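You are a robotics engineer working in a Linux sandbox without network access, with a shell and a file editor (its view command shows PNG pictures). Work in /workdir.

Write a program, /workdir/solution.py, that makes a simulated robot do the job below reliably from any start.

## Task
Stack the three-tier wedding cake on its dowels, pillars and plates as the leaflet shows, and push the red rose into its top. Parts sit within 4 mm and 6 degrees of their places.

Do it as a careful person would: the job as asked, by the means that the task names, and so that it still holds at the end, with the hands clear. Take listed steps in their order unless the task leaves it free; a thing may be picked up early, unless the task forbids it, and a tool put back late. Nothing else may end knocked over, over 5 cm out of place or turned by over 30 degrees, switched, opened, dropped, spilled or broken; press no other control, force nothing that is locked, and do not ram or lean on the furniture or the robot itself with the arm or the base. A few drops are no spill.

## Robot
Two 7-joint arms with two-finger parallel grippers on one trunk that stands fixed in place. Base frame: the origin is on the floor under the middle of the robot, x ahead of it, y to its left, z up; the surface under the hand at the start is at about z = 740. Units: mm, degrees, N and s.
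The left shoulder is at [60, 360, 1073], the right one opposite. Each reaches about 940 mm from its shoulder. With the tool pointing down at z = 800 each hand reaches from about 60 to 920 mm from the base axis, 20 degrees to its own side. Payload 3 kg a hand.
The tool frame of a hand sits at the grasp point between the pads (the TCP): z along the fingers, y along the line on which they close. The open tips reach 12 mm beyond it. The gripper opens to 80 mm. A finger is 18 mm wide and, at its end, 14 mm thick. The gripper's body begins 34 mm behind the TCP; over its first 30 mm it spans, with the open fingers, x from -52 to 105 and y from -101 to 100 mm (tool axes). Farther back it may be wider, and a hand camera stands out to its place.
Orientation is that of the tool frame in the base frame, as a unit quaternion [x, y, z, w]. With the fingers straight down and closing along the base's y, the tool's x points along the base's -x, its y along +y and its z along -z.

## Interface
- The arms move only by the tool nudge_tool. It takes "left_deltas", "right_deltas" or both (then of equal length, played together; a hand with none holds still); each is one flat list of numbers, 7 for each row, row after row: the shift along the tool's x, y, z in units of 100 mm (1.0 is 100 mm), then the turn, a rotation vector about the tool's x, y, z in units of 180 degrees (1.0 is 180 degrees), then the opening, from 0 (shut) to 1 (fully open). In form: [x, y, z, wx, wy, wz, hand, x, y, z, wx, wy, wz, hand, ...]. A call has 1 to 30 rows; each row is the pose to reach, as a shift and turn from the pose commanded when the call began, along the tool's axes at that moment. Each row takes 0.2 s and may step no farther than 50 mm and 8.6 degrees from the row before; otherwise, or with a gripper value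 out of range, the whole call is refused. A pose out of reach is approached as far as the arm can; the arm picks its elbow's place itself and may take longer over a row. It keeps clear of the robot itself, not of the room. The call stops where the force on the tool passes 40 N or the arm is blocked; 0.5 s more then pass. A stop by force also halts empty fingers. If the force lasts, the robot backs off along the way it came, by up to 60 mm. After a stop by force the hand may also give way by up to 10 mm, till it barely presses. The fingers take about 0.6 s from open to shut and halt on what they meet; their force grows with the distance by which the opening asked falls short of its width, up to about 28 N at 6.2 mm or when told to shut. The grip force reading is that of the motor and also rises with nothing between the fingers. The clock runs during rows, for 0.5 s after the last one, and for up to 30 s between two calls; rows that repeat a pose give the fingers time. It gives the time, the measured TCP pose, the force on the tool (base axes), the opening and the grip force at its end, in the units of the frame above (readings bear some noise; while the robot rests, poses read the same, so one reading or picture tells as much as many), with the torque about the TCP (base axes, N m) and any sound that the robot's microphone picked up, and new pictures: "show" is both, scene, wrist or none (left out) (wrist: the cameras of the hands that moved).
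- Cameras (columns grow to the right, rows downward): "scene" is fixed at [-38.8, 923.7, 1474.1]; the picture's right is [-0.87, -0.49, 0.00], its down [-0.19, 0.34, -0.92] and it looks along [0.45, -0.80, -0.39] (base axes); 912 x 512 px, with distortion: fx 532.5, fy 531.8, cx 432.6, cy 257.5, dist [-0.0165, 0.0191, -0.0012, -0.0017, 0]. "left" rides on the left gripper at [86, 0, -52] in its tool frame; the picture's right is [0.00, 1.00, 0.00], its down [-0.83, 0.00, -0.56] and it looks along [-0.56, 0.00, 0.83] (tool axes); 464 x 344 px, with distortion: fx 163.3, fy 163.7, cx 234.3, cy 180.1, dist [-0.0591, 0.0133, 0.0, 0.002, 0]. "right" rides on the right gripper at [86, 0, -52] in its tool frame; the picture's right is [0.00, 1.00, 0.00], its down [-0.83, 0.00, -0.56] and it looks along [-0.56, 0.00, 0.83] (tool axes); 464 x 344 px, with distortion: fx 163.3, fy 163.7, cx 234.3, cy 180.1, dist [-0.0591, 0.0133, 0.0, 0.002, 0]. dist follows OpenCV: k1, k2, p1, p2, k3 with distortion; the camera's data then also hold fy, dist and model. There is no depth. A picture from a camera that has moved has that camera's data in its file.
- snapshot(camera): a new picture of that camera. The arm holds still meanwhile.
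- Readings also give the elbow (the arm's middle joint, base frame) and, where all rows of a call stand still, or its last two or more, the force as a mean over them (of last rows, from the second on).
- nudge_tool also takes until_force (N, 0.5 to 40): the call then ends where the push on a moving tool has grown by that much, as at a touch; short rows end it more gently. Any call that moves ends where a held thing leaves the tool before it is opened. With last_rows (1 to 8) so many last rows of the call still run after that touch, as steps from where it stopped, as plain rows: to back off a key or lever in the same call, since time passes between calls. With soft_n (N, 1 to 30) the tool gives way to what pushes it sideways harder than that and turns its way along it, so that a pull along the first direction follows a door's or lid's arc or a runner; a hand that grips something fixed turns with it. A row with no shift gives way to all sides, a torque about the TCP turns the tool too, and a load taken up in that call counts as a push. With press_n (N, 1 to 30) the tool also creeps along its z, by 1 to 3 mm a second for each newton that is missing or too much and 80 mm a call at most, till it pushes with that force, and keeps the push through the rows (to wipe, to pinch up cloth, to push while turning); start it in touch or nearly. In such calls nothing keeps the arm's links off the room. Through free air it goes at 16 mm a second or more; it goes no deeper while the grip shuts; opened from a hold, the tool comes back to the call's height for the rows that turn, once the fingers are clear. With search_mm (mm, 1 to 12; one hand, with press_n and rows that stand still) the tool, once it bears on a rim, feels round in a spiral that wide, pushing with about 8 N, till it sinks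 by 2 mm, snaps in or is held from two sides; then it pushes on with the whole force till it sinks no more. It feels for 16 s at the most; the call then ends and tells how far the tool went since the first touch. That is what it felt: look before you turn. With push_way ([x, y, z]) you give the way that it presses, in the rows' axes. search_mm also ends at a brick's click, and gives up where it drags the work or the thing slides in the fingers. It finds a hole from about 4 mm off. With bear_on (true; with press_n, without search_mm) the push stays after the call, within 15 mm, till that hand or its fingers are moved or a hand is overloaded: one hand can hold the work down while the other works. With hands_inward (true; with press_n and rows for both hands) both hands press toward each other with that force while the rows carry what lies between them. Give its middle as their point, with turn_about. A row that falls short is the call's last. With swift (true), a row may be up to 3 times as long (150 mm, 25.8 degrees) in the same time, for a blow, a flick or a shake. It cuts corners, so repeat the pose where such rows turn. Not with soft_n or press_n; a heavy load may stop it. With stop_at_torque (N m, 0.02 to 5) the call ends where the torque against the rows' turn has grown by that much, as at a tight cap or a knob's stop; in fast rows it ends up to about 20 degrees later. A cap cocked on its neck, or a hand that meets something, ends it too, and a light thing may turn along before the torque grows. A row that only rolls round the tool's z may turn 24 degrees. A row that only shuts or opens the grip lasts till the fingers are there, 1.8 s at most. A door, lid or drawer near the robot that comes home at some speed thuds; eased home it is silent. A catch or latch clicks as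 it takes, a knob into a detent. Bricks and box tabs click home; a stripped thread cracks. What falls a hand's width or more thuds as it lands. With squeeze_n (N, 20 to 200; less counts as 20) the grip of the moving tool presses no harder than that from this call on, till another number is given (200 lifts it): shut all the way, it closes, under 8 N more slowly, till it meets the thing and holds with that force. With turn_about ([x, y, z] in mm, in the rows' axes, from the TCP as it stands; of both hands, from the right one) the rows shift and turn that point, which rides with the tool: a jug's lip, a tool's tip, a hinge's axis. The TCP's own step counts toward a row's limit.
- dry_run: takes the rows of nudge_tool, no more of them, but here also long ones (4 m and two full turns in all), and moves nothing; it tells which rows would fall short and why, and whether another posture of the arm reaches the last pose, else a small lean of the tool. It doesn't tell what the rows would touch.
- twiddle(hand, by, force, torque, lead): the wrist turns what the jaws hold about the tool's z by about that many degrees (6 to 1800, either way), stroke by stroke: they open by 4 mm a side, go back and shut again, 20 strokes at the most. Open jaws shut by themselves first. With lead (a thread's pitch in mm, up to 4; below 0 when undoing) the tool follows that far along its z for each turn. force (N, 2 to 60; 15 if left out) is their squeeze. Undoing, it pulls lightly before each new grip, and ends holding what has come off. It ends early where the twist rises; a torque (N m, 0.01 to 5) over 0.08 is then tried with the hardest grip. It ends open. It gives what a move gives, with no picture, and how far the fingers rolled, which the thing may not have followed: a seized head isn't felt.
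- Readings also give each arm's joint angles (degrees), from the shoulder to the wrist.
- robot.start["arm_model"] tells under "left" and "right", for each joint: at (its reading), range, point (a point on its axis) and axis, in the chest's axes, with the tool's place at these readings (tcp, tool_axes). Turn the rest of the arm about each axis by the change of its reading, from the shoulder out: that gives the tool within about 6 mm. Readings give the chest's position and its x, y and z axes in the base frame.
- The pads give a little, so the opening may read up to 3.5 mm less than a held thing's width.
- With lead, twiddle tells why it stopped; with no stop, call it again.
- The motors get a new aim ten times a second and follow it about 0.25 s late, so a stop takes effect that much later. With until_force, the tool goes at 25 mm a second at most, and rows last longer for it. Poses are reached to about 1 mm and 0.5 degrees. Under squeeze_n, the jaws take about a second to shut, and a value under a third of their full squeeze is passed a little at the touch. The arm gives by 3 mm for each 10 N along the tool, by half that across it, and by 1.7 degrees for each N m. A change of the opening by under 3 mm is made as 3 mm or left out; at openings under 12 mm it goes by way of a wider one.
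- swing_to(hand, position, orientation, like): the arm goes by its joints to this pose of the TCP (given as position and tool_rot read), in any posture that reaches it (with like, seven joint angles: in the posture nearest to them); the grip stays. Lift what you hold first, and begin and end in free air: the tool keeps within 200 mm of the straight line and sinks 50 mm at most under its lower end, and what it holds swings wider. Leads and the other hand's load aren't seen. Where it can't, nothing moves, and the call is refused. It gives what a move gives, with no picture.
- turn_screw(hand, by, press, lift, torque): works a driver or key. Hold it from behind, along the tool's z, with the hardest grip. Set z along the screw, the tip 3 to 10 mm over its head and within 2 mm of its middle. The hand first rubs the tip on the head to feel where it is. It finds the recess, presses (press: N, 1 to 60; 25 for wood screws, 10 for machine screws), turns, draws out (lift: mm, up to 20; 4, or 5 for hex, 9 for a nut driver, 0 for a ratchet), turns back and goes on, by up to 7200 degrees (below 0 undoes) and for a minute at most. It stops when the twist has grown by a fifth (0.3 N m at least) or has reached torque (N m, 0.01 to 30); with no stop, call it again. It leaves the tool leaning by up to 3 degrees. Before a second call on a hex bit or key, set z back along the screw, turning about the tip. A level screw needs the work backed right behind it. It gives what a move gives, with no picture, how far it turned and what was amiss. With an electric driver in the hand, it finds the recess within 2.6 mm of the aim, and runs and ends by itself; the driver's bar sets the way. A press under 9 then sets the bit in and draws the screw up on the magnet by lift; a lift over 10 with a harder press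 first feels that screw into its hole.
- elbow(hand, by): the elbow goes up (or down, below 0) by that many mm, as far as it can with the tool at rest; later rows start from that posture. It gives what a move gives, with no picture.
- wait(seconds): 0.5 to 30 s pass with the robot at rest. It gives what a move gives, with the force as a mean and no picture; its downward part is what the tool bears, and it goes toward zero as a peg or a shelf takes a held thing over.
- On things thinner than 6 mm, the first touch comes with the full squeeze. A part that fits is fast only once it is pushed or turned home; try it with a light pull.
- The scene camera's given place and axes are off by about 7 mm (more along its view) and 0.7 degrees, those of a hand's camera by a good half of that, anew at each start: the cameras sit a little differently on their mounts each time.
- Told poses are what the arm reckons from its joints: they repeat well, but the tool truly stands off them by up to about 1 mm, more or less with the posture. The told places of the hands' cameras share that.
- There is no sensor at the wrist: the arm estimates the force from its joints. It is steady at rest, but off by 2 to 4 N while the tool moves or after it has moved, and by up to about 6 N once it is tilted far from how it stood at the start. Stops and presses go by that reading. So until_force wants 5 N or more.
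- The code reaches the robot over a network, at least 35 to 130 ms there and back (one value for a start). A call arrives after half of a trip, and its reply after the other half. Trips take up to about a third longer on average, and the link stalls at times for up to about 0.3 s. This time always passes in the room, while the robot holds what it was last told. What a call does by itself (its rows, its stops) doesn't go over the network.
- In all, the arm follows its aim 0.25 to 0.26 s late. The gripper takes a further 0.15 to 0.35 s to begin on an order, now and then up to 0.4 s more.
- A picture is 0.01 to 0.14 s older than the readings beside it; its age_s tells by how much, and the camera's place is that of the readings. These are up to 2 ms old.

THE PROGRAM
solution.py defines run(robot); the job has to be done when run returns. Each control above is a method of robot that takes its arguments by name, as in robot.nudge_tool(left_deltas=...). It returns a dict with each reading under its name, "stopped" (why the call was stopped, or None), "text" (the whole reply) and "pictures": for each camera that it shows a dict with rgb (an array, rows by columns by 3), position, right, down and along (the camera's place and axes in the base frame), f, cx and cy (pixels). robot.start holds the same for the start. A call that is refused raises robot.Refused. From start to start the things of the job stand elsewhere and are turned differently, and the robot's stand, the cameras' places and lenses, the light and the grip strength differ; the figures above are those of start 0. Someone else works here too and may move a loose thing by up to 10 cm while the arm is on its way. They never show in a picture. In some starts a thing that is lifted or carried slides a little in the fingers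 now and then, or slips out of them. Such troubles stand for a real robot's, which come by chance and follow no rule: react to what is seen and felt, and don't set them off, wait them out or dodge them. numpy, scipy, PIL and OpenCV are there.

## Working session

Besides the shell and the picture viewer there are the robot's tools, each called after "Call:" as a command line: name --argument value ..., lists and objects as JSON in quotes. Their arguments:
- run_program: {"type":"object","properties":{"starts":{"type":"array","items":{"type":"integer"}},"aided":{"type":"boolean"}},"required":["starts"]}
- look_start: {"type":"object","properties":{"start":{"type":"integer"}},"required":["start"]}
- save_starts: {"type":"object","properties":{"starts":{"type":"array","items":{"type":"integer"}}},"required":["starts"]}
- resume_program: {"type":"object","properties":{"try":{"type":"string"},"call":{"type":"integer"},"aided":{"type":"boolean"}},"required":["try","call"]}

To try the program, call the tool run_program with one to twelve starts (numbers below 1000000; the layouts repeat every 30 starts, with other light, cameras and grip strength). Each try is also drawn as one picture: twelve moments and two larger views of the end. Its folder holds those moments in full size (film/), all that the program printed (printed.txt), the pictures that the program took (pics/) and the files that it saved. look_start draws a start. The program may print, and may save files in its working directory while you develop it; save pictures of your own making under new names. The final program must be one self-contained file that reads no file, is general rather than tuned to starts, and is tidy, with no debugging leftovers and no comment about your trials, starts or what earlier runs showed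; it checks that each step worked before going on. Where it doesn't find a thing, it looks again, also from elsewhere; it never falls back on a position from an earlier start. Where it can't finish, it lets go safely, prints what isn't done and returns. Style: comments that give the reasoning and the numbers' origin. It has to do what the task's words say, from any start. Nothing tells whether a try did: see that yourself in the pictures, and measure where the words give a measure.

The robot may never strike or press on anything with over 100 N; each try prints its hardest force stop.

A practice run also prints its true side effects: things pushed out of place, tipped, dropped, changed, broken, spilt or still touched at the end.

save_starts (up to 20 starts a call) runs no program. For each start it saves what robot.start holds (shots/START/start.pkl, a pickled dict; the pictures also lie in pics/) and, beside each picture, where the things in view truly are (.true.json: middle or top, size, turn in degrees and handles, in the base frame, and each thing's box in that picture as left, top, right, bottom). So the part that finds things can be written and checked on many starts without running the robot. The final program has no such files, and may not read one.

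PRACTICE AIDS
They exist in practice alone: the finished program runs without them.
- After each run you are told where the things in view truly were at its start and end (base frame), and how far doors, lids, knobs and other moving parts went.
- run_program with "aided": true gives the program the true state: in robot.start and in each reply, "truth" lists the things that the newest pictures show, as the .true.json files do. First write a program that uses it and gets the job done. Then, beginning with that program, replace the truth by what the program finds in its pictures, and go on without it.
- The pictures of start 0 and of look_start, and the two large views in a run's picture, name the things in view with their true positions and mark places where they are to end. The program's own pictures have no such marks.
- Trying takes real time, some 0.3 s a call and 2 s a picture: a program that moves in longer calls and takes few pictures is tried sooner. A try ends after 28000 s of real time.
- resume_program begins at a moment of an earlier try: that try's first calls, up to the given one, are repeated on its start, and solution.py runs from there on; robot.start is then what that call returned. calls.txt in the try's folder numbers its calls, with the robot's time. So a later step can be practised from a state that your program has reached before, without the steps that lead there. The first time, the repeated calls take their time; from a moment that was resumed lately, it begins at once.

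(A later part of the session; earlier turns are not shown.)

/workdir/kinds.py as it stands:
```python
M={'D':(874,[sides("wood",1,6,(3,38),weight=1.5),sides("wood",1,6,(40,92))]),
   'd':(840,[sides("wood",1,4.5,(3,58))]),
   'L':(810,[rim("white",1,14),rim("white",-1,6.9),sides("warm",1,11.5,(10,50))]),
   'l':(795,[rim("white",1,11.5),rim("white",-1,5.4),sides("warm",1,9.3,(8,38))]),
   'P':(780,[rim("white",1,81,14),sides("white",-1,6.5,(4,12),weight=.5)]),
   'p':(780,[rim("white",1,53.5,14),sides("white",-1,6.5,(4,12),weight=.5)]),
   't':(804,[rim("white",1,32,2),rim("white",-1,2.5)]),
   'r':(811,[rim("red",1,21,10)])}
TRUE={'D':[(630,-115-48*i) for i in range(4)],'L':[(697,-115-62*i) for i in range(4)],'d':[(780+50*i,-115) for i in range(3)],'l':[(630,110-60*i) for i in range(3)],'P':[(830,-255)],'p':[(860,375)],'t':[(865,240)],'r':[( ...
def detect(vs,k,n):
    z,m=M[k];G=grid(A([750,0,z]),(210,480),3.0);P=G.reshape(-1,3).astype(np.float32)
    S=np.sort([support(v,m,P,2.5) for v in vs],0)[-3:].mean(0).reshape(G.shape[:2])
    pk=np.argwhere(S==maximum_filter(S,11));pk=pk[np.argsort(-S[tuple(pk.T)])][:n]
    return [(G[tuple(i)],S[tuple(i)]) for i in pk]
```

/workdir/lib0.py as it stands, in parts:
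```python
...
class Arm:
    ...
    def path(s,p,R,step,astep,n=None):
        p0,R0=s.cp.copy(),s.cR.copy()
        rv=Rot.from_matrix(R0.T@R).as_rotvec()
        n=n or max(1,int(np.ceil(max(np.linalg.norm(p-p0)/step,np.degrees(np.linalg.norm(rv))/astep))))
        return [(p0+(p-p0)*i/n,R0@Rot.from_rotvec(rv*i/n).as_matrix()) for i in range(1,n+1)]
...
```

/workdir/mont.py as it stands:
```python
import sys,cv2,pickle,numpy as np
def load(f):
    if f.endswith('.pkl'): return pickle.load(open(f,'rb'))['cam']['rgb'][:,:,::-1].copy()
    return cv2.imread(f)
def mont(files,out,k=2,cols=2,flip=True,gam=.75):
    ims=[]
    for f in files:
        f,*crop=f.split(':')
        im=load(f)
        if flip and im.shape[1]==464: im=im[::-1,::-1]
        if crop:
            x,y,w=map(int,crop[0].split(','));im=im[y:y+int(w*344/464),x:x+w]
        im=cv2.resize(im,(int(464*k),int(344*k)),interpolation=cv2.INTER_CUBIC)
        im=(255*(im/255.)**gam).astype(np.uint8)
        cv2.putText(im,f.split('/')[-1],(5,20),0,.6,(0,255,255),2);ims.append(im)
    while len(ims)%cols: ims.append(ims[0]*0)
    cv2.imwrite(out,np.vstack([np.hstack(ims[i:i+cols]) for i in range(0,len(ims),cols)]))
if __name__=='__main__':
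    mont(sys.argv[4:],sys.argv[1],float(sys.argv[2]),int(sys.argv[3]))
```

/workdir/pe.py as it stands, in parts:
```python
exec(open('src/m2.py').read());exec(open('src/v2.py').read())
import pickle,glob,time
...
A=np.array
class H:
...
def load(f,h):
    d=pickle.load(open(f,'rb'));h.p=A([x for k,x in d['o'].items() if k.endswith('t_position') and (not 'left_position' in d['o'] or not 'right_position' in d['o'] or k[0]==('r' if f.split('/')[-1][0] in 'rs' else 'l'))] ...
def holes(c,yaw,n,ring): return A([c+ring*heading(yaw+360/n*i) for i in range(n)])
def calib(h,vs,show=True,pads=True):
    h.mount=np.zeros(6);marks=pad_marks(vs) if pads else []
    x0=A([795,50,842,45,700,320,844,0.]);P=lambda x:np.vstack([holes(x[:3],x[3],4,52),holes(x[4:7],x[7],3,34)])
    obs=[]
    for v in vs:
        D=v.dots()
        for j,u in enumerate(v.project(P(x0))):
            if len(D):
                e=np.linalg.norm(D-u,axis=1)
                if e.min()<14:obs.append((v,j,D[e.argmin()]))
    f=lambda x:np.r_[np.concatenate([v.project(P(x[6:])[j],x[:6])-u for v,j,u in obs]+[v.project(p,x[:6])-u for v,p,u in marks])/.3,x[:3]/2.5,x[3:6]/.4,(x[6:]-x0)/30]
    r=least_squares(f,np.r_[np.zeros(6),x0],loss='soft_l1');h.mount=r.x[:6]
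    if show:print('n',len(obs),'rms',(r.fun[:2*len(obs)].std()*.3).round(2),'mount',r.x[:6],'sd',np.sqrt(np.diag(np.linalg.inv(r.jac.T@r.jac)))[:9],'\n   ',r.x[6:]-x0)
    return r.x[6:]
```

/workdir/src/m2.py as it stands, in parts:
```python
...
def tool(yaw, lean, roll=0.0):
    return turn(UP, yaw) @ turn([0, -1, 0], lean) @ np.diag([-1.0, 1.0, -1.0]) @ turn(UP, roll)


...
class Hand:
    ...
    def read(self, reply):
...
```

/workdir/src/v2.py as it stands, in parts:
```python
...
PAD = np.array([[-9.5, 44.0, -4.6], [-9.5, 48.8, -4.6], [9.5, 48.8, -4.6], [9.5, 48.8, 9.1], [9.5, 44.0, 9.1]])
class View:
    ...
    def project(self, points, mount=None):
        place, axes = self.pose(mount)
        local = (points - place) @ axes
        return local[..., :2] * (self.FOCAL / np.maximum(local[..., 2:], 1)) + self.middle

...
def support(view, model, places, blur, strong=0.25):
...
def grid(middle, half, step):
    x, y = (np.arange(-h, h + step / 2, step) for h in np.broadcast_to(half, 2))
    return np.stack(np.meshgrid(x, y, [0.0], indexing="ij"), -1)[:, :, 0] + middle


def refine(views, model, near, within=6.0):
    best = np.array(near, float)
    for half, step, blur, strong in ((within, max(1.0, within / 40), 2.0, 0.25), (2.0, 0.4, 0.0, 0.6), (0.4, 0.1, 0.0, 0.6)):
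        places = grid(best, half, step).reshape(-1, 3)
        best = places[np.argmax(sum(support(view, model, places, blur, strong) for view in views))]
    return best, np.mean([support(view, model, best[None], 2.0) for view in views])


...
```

View /workdir/v/a.png

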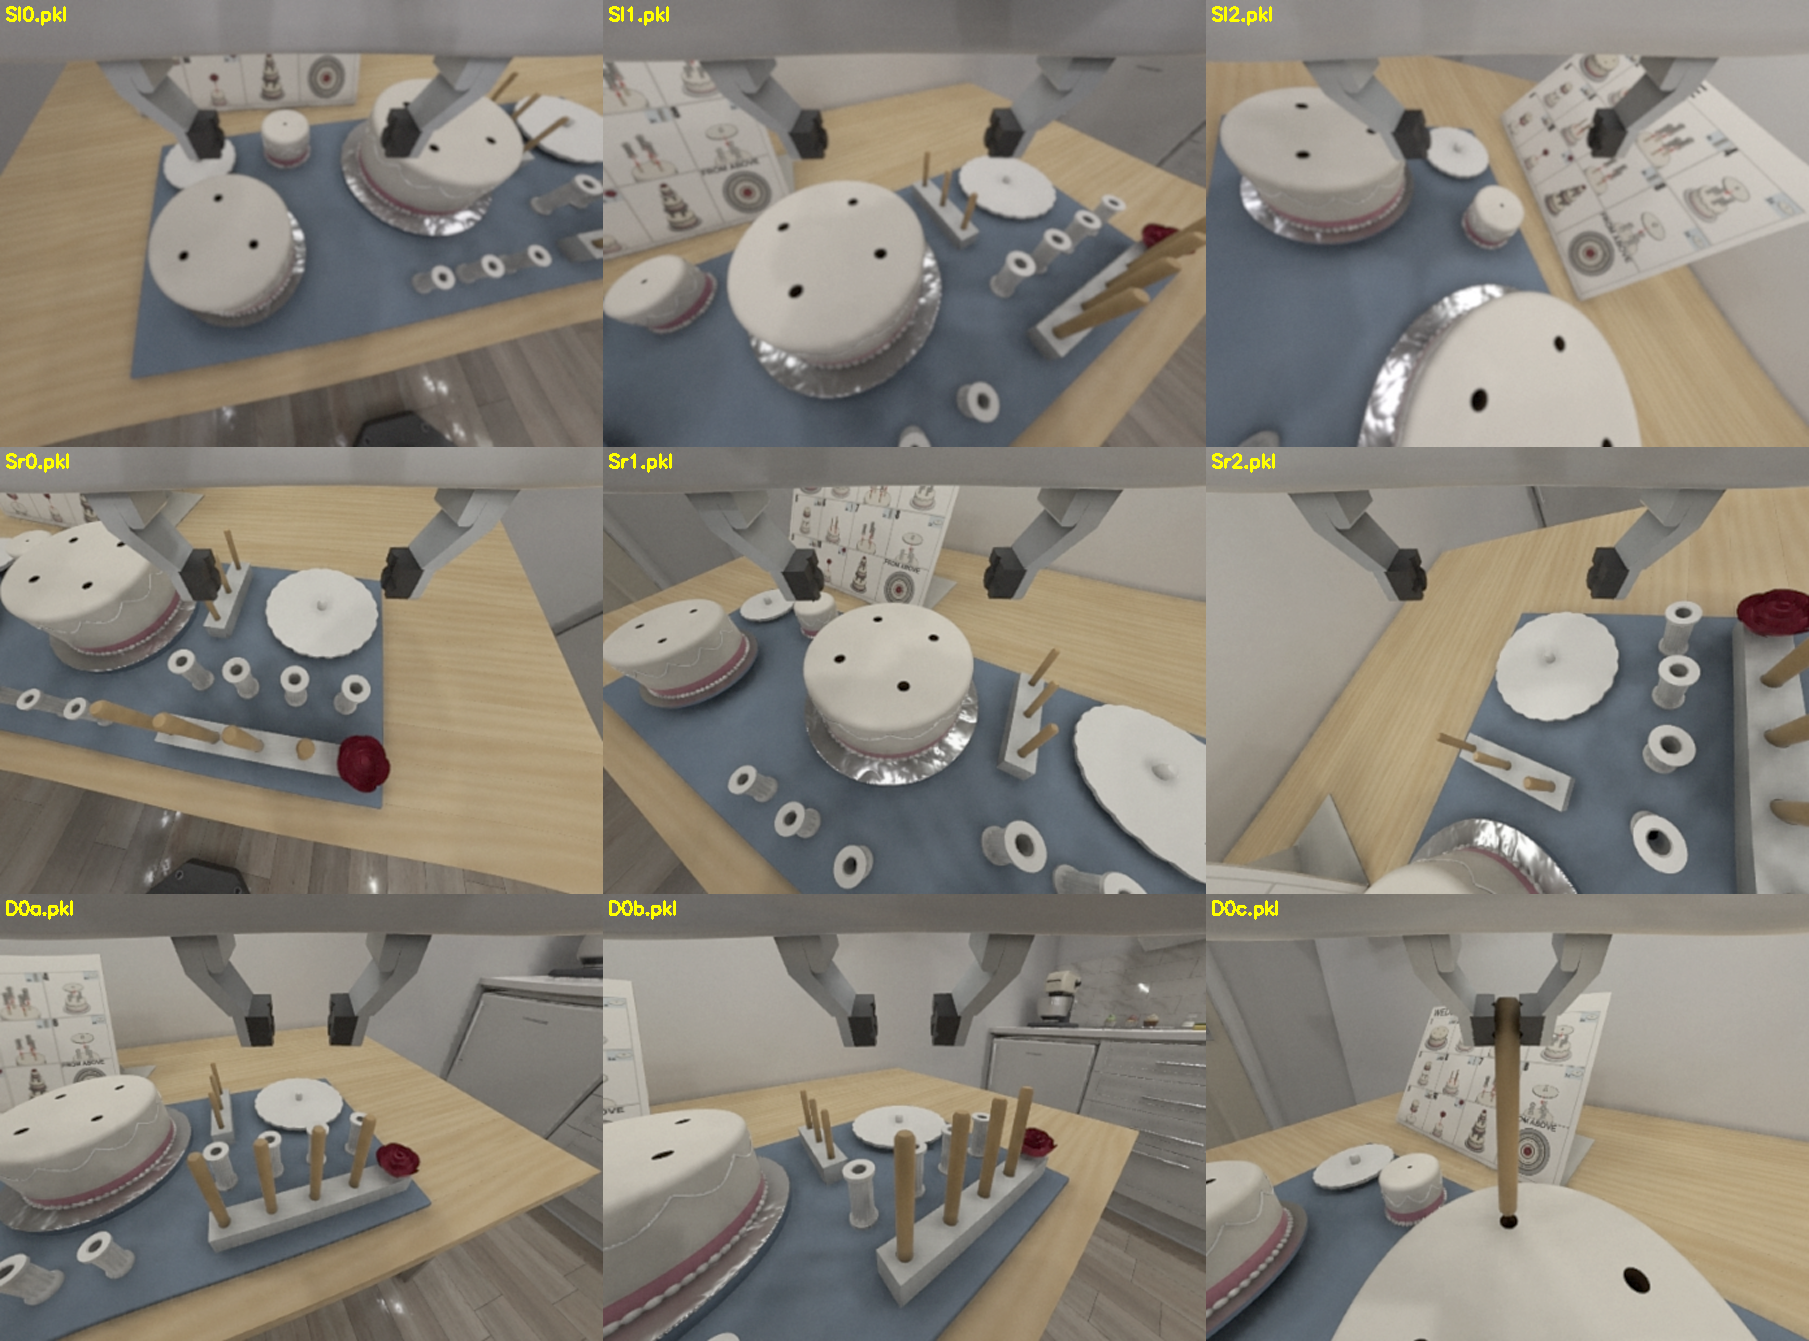

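View /workdir/start0/pics/000_scene.png

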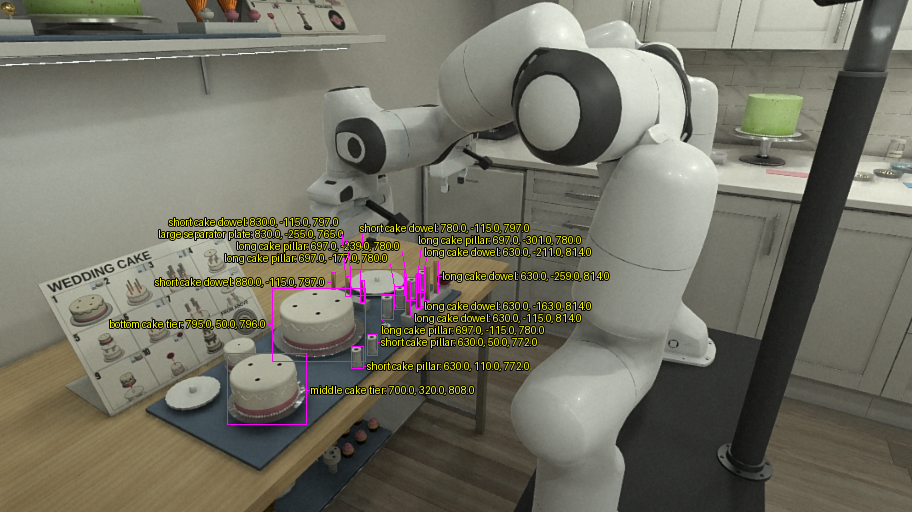

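```bash
cd /workdir; python3 - <<'E'
import json,glob,collections,pickle,numpy as np
d=collections.defaultdict(set)
for f in glob.glob('shots/*/pics/*.true.json'):
    j=json.load(open(f))
    L=j if isinstance(j,list) else j.get('things') or list(j.values())[0]
    for t in L:
        d[t['name']].add((tuple(round(x) for x in t['centre']),round(t['yaw'])))
for k,v in d.items():print(k,sorted(v))
for s in range(0,30,3):
    o=pickle.load(open(f'shots/{s}/start.pkl','rb'));print(s,o['left_position'],o['right_position'],o['left_tool_rot'],o['chest position'],np.round(o['chest axes'][0],4))
E
cat runs/023_start1/printed.txt | head -60
```

```text
bottom cake tier [((795, 50, 796), -90)]
long cake dowel [((630, -259, 814), -90), ((630, -211, 814), -90), ((630, -163, 814), -90), ((630, -115, 814), -90)]
long cake pillar [((697, -301, 780), -90), ((697, -239, 780), -90), ((697, -177, 780), -90), ((697, -115, 780), -90)]
large separator plate [((830, -255, 765), -90)]
middle cake tier [((700, 320, 808), -90)]
short cake dowel [((780, -115, 797), -90), ((830, -115, 797), -90), ((880, -115, 797), -90)]
short cake pillar [((630, 50, 772), -90), ((630, 110, 772), -90)]
0 [533.6, 203.9, 1097.5] [611.8, -328.1, 1083.1] [0.001, 1.0, 0.0, 0.0] [-0.0, -0.0, 1073.0] [ 1.e+00 -4.e-04  0.e+00]
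3 [566.7, 226.5, 1061.3] [503.6, -309.8, 1097.7] [0.001, 1.0, 0.0, 0.0] [-0.0, -0.1, 1073.0] [ 1.e+00 -4.e-04  0.e+00]
6 [526.6, 177.7, 1115.7] [453.5, -257.5, 1049.4] [0.0, 1.0, 0.0, 0.0] [0.1, -0.1, 1073.0] [1. 0. 0.]
9 [528.6, 242.7, 1063.6] [521.8, -276.0, 1049.4] [0.0, 1.0, 0.0, 0.0] [0.1, -0.1, 1072.9] [1. 0. 0.]
12 [572.4, 214.1, 1069.4] [487.4, -232.0, 1111.8] [0.001, 1.0, 0.0, 0.0] [0.1, -0.0, 1073.0] [ 1.e+00 -4.e-04  0.e+00]
15 [520.4, 234.4, 1130.6] [537.8, -263.5, 1030.8] [0.0, 1.0, 0.0, 0.0] [-0.2, 0.1, 1072.9] [ 1.e+00 -4.e-04  0.e+00]
18 [487.9, 219.6, 1097.1] [491.7, -261.3, 1047.5] [0.001, 1.0, 0.0, 0.0] [-0.0, -0.0, 1073.1] [ 1.e+00 -4.e-04  0.e+00]
21 [580.0, 243.1, 1082.5] [593.3, -228.6, 1053.9] [0.001, 1.0, 0.0, 0.0] [-0.1, 0.0, 1073.1] [ 1.e+00 -4.e-04  0.e+00]
24 [491.3, 178.1, 1064.4] [586.3, -305.8, 1103.3] [0.001, 1.0, 0.0, 0.0] [-0.1, 0.1, 1073.0] [ 1.e+00 -4.e-04  0.e+00]
27 [667.4, 175.9, 1031.8] [571.1, -260.1, 1126.9] [0.0, 1.0, 0.0, -0.001] [-0.0, -0.2, 1073.1] [ 1.e+00 -4.e-04  0.e+00]
l survey None 4.0 p [696.4 246.2 946.6] F [-0.7  0.6  1. ] gap 80.2 0.1 q [ 7 29  4 96 -2 64  1]
l survey None 6.2 p [741.3  -3.4 959.7] F [-0.8  0.7  0.1] gap 80.2 0.1 q [22 43  9 73 -8 56  4]
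l survey None 9.7 p [777.9 198.7 953.2] F [-1.1  0.4  1.4] gap 80.2 0.1 q [ 15  31  -2 101  16  24  64]
l survey fell short 12.7 p [776.9 193.4 951.7] F [-0.8 -0.2 -0.1] gap 80.2 0.0 q [ 68  68 -78  96  89  61 119]
l survey fell short 13.6 p [775.6 195.6 951. ] F [-0.3  0.   0.5] gap 80.2 0.0 q [ 69  69 -79  96  91  61 119]
r survey None 21.2 p [ 697.1 -245.8  946.2] F [ 1.6  0.7 -1.4] gap 80.2 0.0 q [ 9 29  2 95 -1 64  1]
r survey None 23.4 p [740.7   3.1 960.2] F [ 1.7  0.  -0.5] gap 80.2 0.0 q [23 43  8 73 -7 56  4]
r survey None 26.9 p [ 777.4 -198.4  953.9] F [ 0.9 -0.3 -0.7] gap 80.2 0.1 q [ 16  30  -4 102  17  24  64]
r survey fell short 30.6 p [ 775.5 -189.7  949.9] F [ 0.6  1.5 -0.9] gap 80.2 0.1 q [ 69  68 -78  96  91  60 119]
r survey fell short 32.2 p [ 775.2 -189.8  950.4] F [ 1.1  1.2 -0.8] gap 80.2 0.0 q [ 69  67 -77  97  90  59 119]
D0 t 34.5 [ 35.  -36.7  30.1  10.1  11.4]
r gripped p [ 629.6 -115.9  866.9] F [ 1.7  2.  -0.7] gap 10.6 37.6 q [ 86  48 -58 122  16  20  65]
  held ([832.0, 87.0, 911.0], -23.0, 0) err [-0.4  0.1 -0.3] gap 10.6
  placed ([832.0, 86.0, 827.0], -21.0, 0) [831.8  86.8 842. ]
D1 t 61.8 [ 30.  -40.9  25.8  11.5  14. ]
r gripped p [ 630.1 -162.8  867. ] F [ 2.   0.8 -0.4] gap 11.0 37.0 q [ 75  38 -52 125   1  20  72]
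  held ([833.0, 13.0, 910.0], -20.0, 1) err [ 0.8  0.5 -2.9] gap 11.0
TROUBLE
[('long cake dowel', ([832.0, 86.0, 827.0], -21.0, 0)), ('long cake dowel', ([833.0, 13.0, 910.0], -20.0, 1)), ('long cake dowel', ([630.0, -211.0, 814.0], -90.0, 0)), ('long cake dowel', ([630.0, -259.0, 814.0], -90.0, 0))]
  placed ([832.0, 13.0, 827.0], -19.0, 0) [831.8  13.2 842. ]
D2 t 92.1 [30.  74.6 32.6 11.6 14. ]
r gripped p [ 630.3 -210.6  867.3] F [-0.6  1.2  0. ] gap 11.0 37.6 q [   1   23   11  124   50   30 -108]
  held ([758.0, 86.0, 913.0], -133.0, 0) err [-0.9  0.3 -0.1] gap 11.0
  placed ([758.0, 86.0, 827.0], -133.0, 0) [758.2  86.8 842. ]
D3 t 115.2 [30.  10.  28.1 14.  14. ]
r gripped p [ 629.8 -258.6  867.4] F [ 1.6  2.2 -1.2] gap 11.0 36.7 q [  7  22   7 138  22 -11 -20]
  held ([758.0, 13.0, 911.0], -72.0, 1) err [-0.3 -0.5 -0.4] gap 11.0
  placed ([758.0, 13.0, 827.0], -72.0, 0) [758.2  13.2 842. ]
L0 t 140.4 [ 35.  -16.5  15.1   5.2   8.5]
r gripped p [ 697.3 -114.4  797.8] F [1.  0.9 0.1] gap 25.1 37.0 q [ 62  53 -39 112  16   2  43]
  held ([833.0, 85.0, 928.0], -59.0, 0) err [ 0.3 -0.1  0.1] gap 25.1
  placed ([832.0, 87.0, 872.0], -58.0, 0) [831.8  86.8 842. ]
L1 t 164.9 [ 30.  -36.5  25.8  11.3  12.1]
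r gripped p [ 696.9 -177.   798.3] F [ 1.5  1.  -0.9] gap 24.7 37.2 q [ 63  53 -44 111  20  15  53]
STOP stopped in row 4 (right hand): the held thing left the tool; the commanded pose is now the measured one
  held ([695.0, -175.0, 780.0], -92.0, 0) err [ -1.8   2.4 -88. ] gap 0.0
TROUBLE
[('long cake pillar', ([832.0, 87.0, 872.0], -58.0, 0)), ('long cake pillar', ([695.0, -175.0, 780.0], -92.0, 0)), ('long cake pillar', ([697.0, -239.0, 780.0], -90.0, 0)), ('long cake pillar', ([697.0, -301.0, 780.0], -90.0, 0))]
LOST
```

```bash
cd /workdir; cat > t_pad.py <<'E'
exec(open('pe.py').read())
def pad_marks(views):
    grey = np.nan_to_num([view.rgb.mean(2) for view in views]).mean(0)
    grey=np.log(grey+20)
    view, marks, maps = views[0], [], []
    shifts = grid(0, 26, 0.5)[..., :2]
    for side in (-1, 1):
        corners = view.tcp + PAD * [1, side, 1] @ view.tool.T
        seen = view.project(corners)
        contrast = 0
        for a, b in zip(seen, seen[1:]):
            out = np.array([a[1] - b[1], b[0] - a[0]]) / np.linalg.norm(b - a)
            out *= np.sign(out @ (a - seen.mean(0)))
            along = shifts[:,:,None] + np.linspace(a, b, 8)[1:-1]
            contrast += np.sqrt(np.linalg.norm(b-a))*sum(way * map_coordinates(grey, np.moveaxis(along + 1.2 * way * out,-1,0)[::-1], order=1) for way in (-1, 1)).mean(2)
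        maps.append(contrast)
        i=np.unravel_index(contrast.argmax(),contrast.shape)
        marks.append((view, corners.mean(0), view.project(corners.mean(0)) + shifts[i]))
    return marks
ims=[]
for run in (1,2,4,5):
  for s in 'lr':
    h=H();vs=[load(f'runs/023_start{run}/S{s}{i}.pkl',h) for i in range(3)]
    m=pad_marks(vs);sh=[u-v.project(p) for v,p,u in m];print(run,s,sh)
    g=np.nan_to_num([v.rgb for v in vs]).mean(0)
    for side,d in zip((-1,1),sh):
        seen=vs[0].project(vs[0].tcp+PAD*[1,side,1]@vs[0].tool.T);c=seen.mean(0).astype(int);o=c-45
        im=cv2.resize((255*(g[o[1]:o[1]+90,o[0]:o[0]+90,::-1]/255).clip(0,1)**.6).astype(np.uint8),None,fx=4,fy=4,interpolation=cv2.INTER_CUBIC)
        cv2.polylines(im,[((seen+d-o+.5)*4).astype(np.int32)],False,(0,255,0),1);ims.append(im)
    calib(h,vs)
cv2.imwrite('v/a.png',np.vstack([np.hstack(ims[i:i+4]) for i in range(0,16,4)]))
E
python3 t_pad.py
```

```text
1 l [array([ -1., -13.]), array([-13., -15.])]
n 11 rms 0.12 mount [ 1.98  3.23 -4.55 -0.35  0.58  0.43] sd [0.26 0.29 0.18 0.11 0.1  0.05 0.36 0.15 0.33] 
    [-0.84 -0.15  0.59 -0.01 -0.49 -0.27  0.72 -0.04]
1 r [array([-3.5, -4.5]), array([-5., -7.])]
n 10 rms 0.07 mount [ 1.65  2.1  -0.6   0.03  0.19  0.53] sd [0.23 0.29 0.2  0.17 0.1  0.06 0.57 0.27 0.65] 
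    [ 0.52 -1.24 -0.26 -0.15  1.18 -1.28 -0.61 -0.26]
2 l [array([ 9. , -2.5]), array([-1.5, -4.5])]
n 14 rms 0.11 mount [-1.29 -0.94 -3.77 -0.39  0.06  0.56] sd [0.23 0.24 0.19 0.09 0.08 0.04 0.32 0.12 0.34] 
    [-0.72 -0.08  0.04 -0.16 -0.21 -0.14  0.3  -0.04]
2 r [array([-10.5,  -1. ]), array([-17.5,  -1. ])]
n 8 rms 0.1 mount [ 5.98 -1.05 -2.6  -0.16 -0.16 -0.06] sd [0.24 0.33 0.22 0.18 0.1  0.06 0.58 0.28 0.69] 
    [-0.96 -1.15 -0.53 -0.2   0.    0.    0.    0.  ]
4 l [array([-3. , -4.5]), array([-6.5, -3.5])]
n 14 rms 0.1 mount [ 2.21  0.56 -1.14 -0.29 -0.16 -0.05] sd [0.19 0.24 0.14 0.08 0.07 0.04 0.27 0.12 0.28] 
    [-0.48 -1.59 -0.5  -0.13 -0.14 -1.69 -0.79 -0.08]
4 r [array([-4.5, -9.5]), array([ 2.5, -9.5])]
n 10 rms 0.07 mount [ 0.9   4.72  2.63 -0.05 -0.2   0.2 ] sd [0.23 0.29 0.18 0.17 0.1  0.06 0.56 0.27 0.65] 
    [ 0.4  -0.68 -0.59 -0.09  0.78 -0.27 -0.84 -0.16]
5 l [array([2. , 3.5]), array([-4. ,  2.5])]
n 14 rms 0.1 mount [-1.26 -3.07 -1.86 -0.55  0.81 -0.08] sd [0.21 0.23 0.16 0.08 0.07 0.04 0.29 0.12 0.29] 
    [-0.02 -0.64  0.27 -0.04 -0.04 -0.81  0.73  0.06]
5 r [array([-14. ,   1.5]), array([1.5, 1.5])]
n 10 rms 0.08 mount [ 1.46  1.62  5.65 -0.16  0.39 -0.15] sd [0.22 0.27 0.18 0.17 0.1  0.05 0.56 0.26 0.63] 
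    [ 0.71  0.   -1.29  0.    0.44 -1.45 -0.45 -0.08]
```

View /workdir/v/a.png

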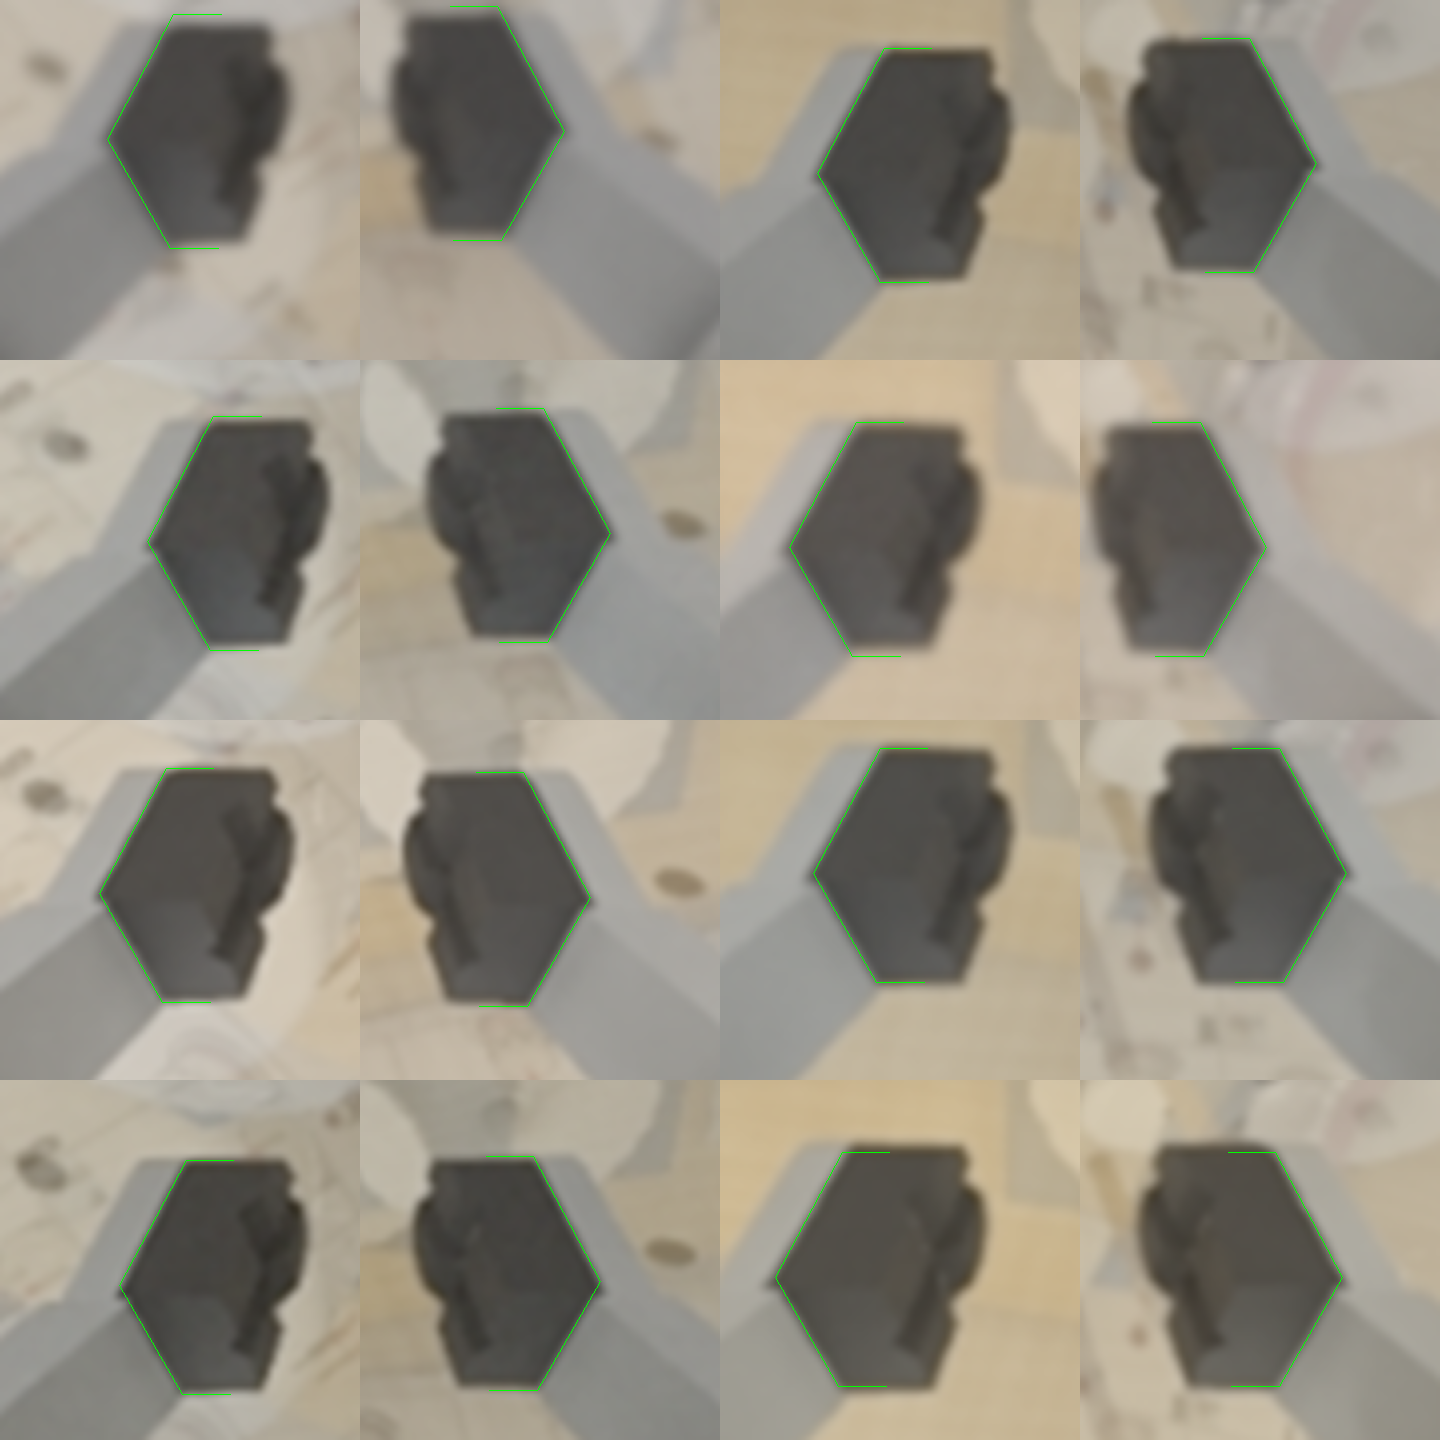

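```bash
cd /workdir; python3 - <<'E'
s=open('src/v2.py').read()
i=s.index('def pad_marks')
s=s[:i]+'''def pad_marks(views, within):
    grey = np.log(20 + np.nan_to_num([view.rgb.mean(2) for view in views]).mean(0))
    view, marks = views[0], []
    shifts = grid(0, within, within / 50)[..., :2].reshape(-1, 1, 2)
    for side in (-1, 1):
        corners = view.tcp + PAD * [1, side, 1] @ view.tool.T
        seen, contrast = view.project(corners), 0
        for a, b in zip(seen, seen[1:]):
            out = np.array([a[1] - b[1], b[0] - a[0]]) / np.linalg.norm(b - a)
            out *= 1.2 * np.sign(out @ (a - seen.mean(0)))
            along = shifts + np.linspace(a, b, 8)[1:-1]
            outside, inside = (map_coordinates(grey, (along + step).T[::-1], order=1) for step in (out, -out))
            contrast += np.sqrt(np.linalg.norm(b - a)) * (outside - inside).mean(0)
        marks.append((view, corners.mean(0), view.project(corners.mean(0)) + shifts[np.argmax(contrast), 0]))
    return marks
'''
open('src/v2.py','w').write(s)
s=open('pe.py').read()
s=s.replace("h.mount=np.zeros(6);marks=pad_marks(vs) if pads else []","marks=pad_marks(vs,within)").replace("def calib(h,vs,show=True,pads=True):","def calib(h,vs,show=True):\n    h.mount=np.zeros(6);calib1(h,vs,False,26);return calib1(h,vs,show,4)\ndef calib1(h,vs,show,within):")
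open('pe.py','w').write(s)
E
cat > t_ref.py <<'E'
exec(open('pe.py').read());exec(open('kinds.py').read())
import os
for run in (1,2,4,5):
    h=H();vs=[load(f'runs/023_start{run}/Sr{i}.pkl',h) for i in range(3)];x=calib(h,vs)
    for K in 'DL':
        for i in range(4):
            f=f'runs/023_start{run}/{K}{i}'
            if not os.path.exists(f+'b.pkl'):continue
            a,b=load(f+'a.pkl',h),load(f+'b.pkl',h);z,m=M[K];t=A([*TRUE[K][i],z])
            out=[]
            for V in([a,b],[b]):
                p,s=refine(V,m,t+[2,-2,0]);out+=[(p-t)[:2],round(s,2)]
            print('  ',K,i,*out,[round(support(v,m,t[None],2.)[0],2) for v in(a,b)])
E
time python3 t_ref.py
```

```text
n 10 rms 0.07 mount [ 1.56  2.08 -0.56  0.02  0.19  0.53] sd [0.23 0.29 0.2  0.17 0.1  0.06 0.57 0.27 0.65] 
    [ 0.6  -1.3  -0.29 -0.15  1.27 -1.34 -0.63 -0.26]
   D 0 [ 0.3 -0.3] 0.98 [ 0.2 -0.2] 0.98 [np.float32(0.98), np.float32(0.98)]
   D 1 [ 0.4 -0.3] 0.98 [ 0.1 -0.1] 0.98 [np.float32(0.98), np.float32(0.98)]
   D 2 [0.5 0. ] 0.9 [ 0.  -1.7] 0.97 [np.float32(0.83), np.float32(0.96)]
   D 3 [0.7 0. ] 0.97 [ 0.3 -0.1] 0.98 [np.float32(0.95), np.float32(0.98)]
   L 0 [ 0.  -0.7] 0.8 [-0.4 -0.2] 0.76 [np.float32(0.84), np.float32(0.74)]
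   L 1 [-0.2 -0.4] 0.68 [-1.1  0.6] 0.54 [np.float32(0.83), np.float32(0.52)]
n 8 rms 0.09 mount [ 5.69 -0.86 -2.05 -0.22 -0.13 -0.07] sd [0.24 0.31 0.21 0.18 0.1  0.06 0.57 0.27 0.68] 
    [-0.29 -0.99 -0.71 -0.16  0.    0.    0.    0.  ]
   D 0 [ 0.1 -0.5] 0.97 [ 0.9 -1.2] 0.98 [np.float32(0.96), np.float32(0.98)]
   D 1 [ 0.2 -0.7] 0.97 [ 1.4 -1.8] 0.98 [np.float32(0.96), np.float32(0.98)]
   D 2 [ 0.1 -0.4] 0.82 [-1.7 -5.8] 0.96 [np.float32(0.68), np.float32(0.94)]
   D 3 [-0.2 -0.3] 0.94 [-1.3 -0.4] 0.96 [np.float32(0.94), np.float32(0.95)]
   L 0 [-0.7 -0.8] 0.81 [-1.  -0.4] 0.77 [np.float32(0.8), np.float32(0.74)]
   L 1 [-1.2 -0.8] 0.67 [-1.6  0.2] 0.56 [np.float32(0.76), np.float32(0.5)]
   L 2 [-1.3 -0.4] 0.61 [-1.3  0.4] 0.61 [np.float32(0.56), np.float32(0.57)]
   L 3 [-1.3 -1.3] 0.67 [-1.9 -0.4] 0.53 [np.float32(0.72), np.float32(0.47)]
n 10 rms 0.07 mount [ 0.94  4.49  2.16 -0.04 -0.23  0.2 ] sd [0.23 0.28 0.18 0.16 0.1  0.05 0.56 0.26 0.65] 
    [ 0.   -0.99 -0.35 -0.11  0.52 -0.46 -0.81 -0.19]
   D 0 [ 0.4 -0.1] 0.98 [ 1.6 -1.1] 0.98 [np.float32(0.98), np.float32(0.98)]
   D 1 [ 0.5 -0.1] 0.98 [-1.2  1.3] 0.97 [np.float32(0.98), np.float32(0.97)]
   D 2 [0.3 0.2] 0.9 [-0.3 -1.8] 0.97 [np.float32(0.83), np.float32(0.96)]
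   D 3 [0.4 0.2] 0.97 [-0.5  0.1] 0.98 [np.float32(0.96), np.float32(0.97)]
   L 0 [-0.3 -0.2] 0.81 [-0.9  0.3] 0.78 [np.float32(0.86), np.float32(0.76)]
   L 1 [-0.7 -0.2] 0.7 [-1.7  0.9] 0.57 [np.float32(0.83), np.float32(0.56)]
   L 2 [-0.9  0.1] 0.64 [-1.  1.] 0.63 [np.float32(0.63), np.float32(0.6)]
   L 3 [-0.4 -0.6] 0.71 [-1.4  0.1] 0.59 [np.float32(0.85), np.float32(0.54)]
n 10 rms 0.08 mount [ 1.56  1.24  4.37 -0.13  0.32 -0.14] sd [0.22 0.29 0.19 0.17 0.1  0.06 0.55 0.27 0.64] 
    [-0.31 -0.78 -0.59 -0.07 -0.26 -1.96 -0.18 -0.16]
   D 0 [ 0.  -0.3] 0.98 [ 0.1 -0.4] 0.98 [np.float32(0.98), np.float32(0.98)]
   D 1 [ 0.  -0.1] 0.98 [-0.1  0. ] 0.98 [np.float32(0.98), np.float32(0.98)]
   D 2 [0.1 0.4] 0.91 [-0.6 -2.1] 0.98 [np.float32(0.85), np.float32(0.97)]
   D 3 [-0.1 -0.4] 0.97 [-2.8 -0.9] 0.98 [np.float32(0.97), np.float32(0.97)]
   L 0 [-0.5 -0.8] 0.82 [-0.6 -0.4] 0.78 [np.float32(0.82), np.float32(0.77)]
   L 1 [-1.2 -0.5] 0.65 [-1.5  0.9] 0.53 [np.float32(0.76), np.float32(0.47)]
   L 2 [-1.2 -0.2] 0.59 [-1.   0.6] 0.59 [np.float32(0.56), np.float32(0.57)]
   L 3 [-1.  -0.9] 0.7 [-1.4 -0.3] 0.53 [np.float32(0.81), np.float32(0.51)]
real	0m7.132s
user	0m7.225s
sys	0m0.333s
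```

```bash
cd /workdir; R=runs/023_start2; Q=runs/022_start3; python3 mont.py v/a.png 1.3 3 $R/D3e.pkl $R/L0c.pkl $R/L3c.pkl $R/L3e.pkl $Q/Pb.pkl $Q/Pc.pkl $Q/l2c.pkl $Q/l2e.pkl runs/014_start3/Po.pkl
```

```text
(no output)
```

View /workdir/v/a.png

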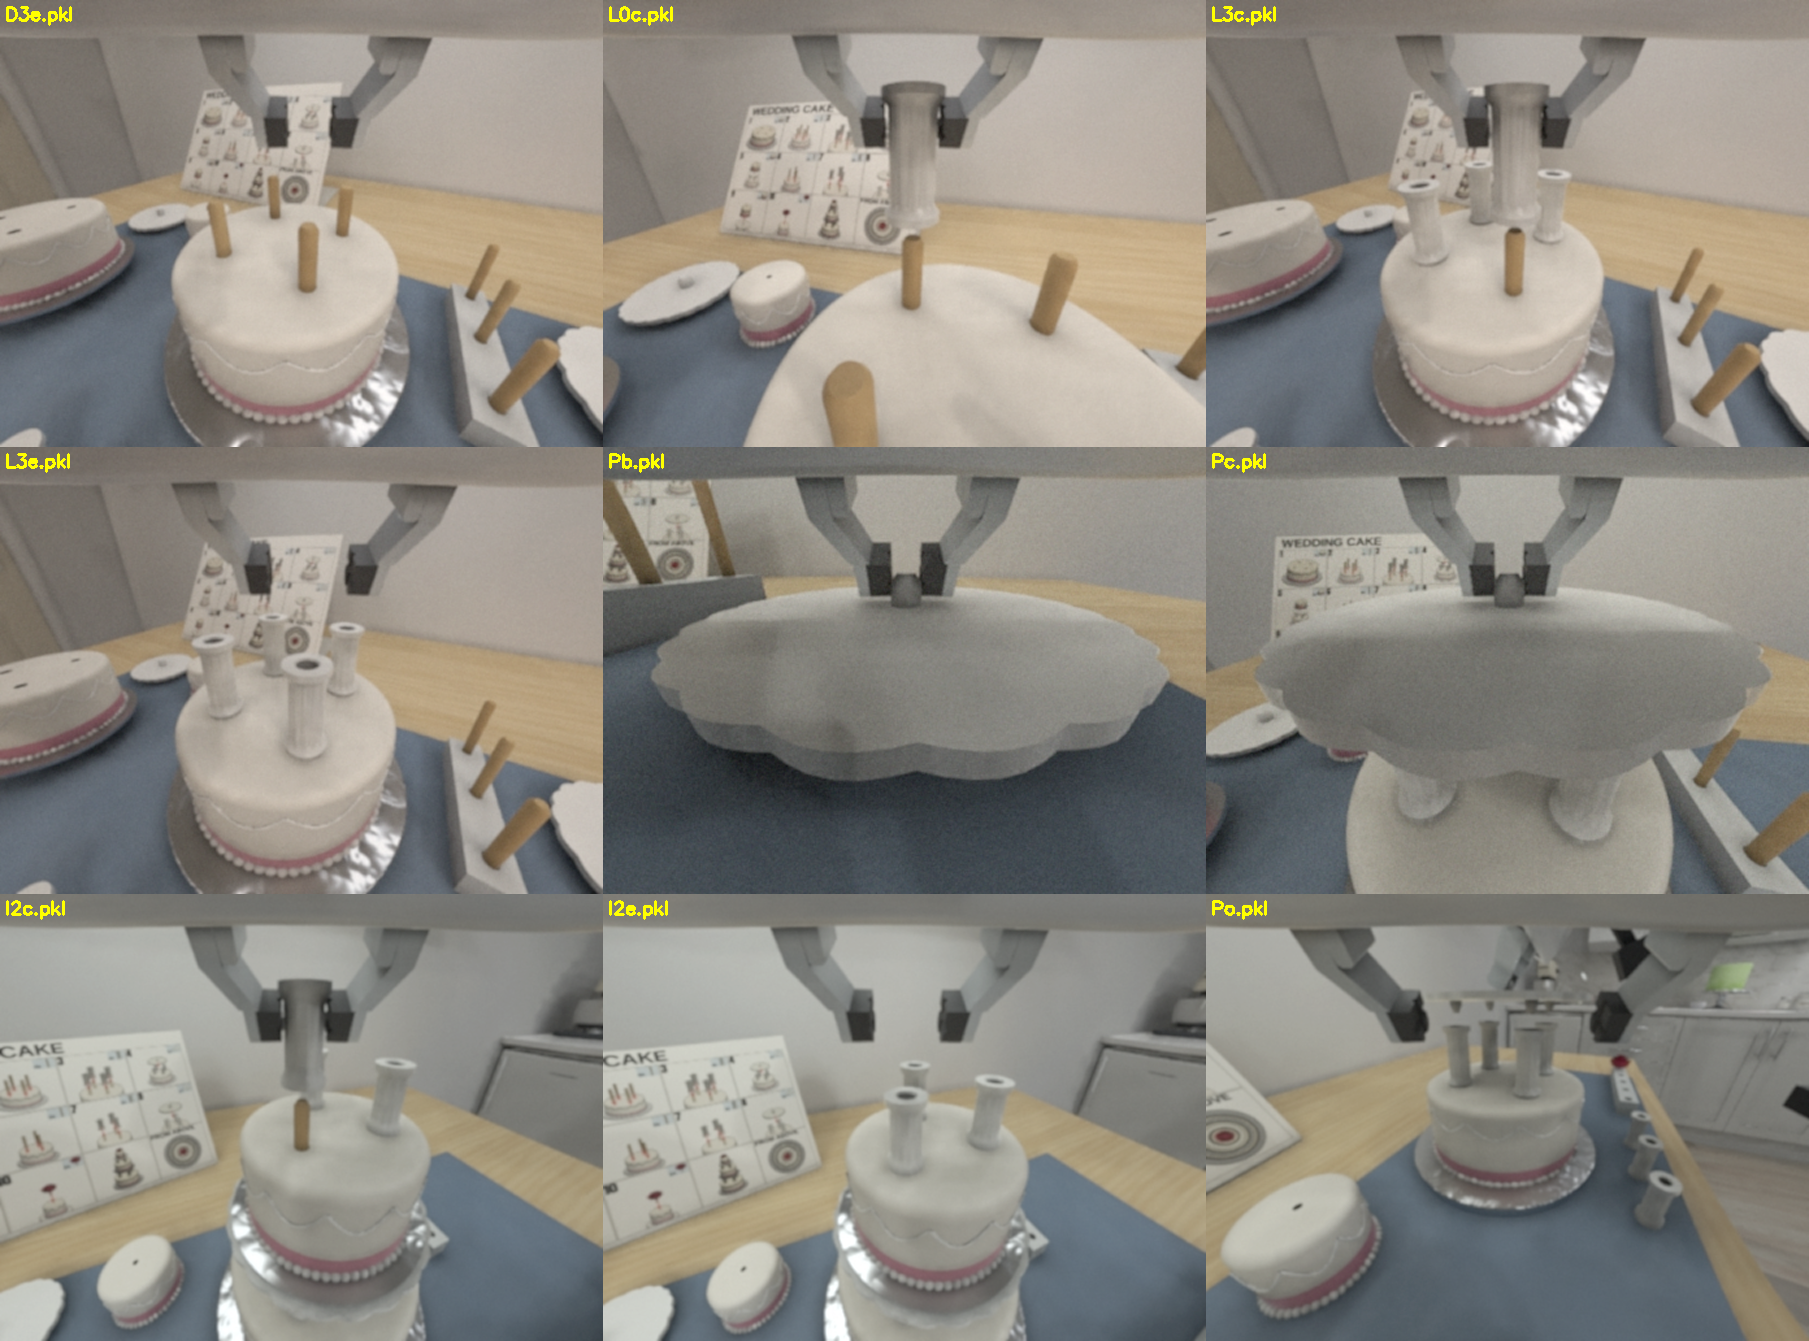

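```bash
cd /workdir; ls runs/004_start3 runs/005_start3 runs/006_start3 runs/007_start3 runs/008_start3| tr '\n' ' '; grep -ih "rose" runs/0*/printed.txt | head -20; R=runs/023_start2; python3 mont.py v/a.png 1.3 3 $R/D3a.pkl:180,100,232 $R/D3b.pkl:180,130,232 $R/L3a.pkl:200,130,232 $R/Sr0.pkl:180,170,232 $R/Sl1.pkl:0,130,232 $R/L0c.pkl:0,150,232
```

```text
runs/004_start3: calls.txt film film.png l0.pkl l1.pkl l2.pkl l3.pkl l4.pkl l5.pkl l6.pkl l7.pkl l8.pkl m0.pkl m1.pkl m2.pkl pics printed.txt r0.pkl r1.pkl r2.pkl r3.pkl r4.pkl r5.pkl r6.pkl r7.pkl s0.pkl s1.pkl solution.py  runs/005_start3: a0.pkl a1.pkl a2.pkl b0.pkl b1.pkl b2.pkl calls.txt film film.png pics printed.txt s0.pkl s2.pkl solution.py t0.pkl t1.pkl t2.pkl  runs/006_start3: calls.txt film film.png pics printed.txt solution.py  runs/007_start3: calls.txt d0.pkl d1.pkl d2.pkl d3.pkl d4.pkl d5.pkl d6.pkl e-20.pkl e0-2.pkl e00.pkl e02.pkl e20.pkl e30.pkl f-20.pkl f0-2.pkl f00.pkl f02.pkl f20.pkl f30.pkl film film.png p0.pkl p1.pkl p2.pkl p3.pkl p4.pkl p5.pkl p6.pkl pics printed.txt q0.pkl q1.pkl q2.pkl q3.pkl q4.pkl q5.pkl q6.pkl solution.py  runs/008_start3: calls.txt film film.png printed.txt solution.py 
```

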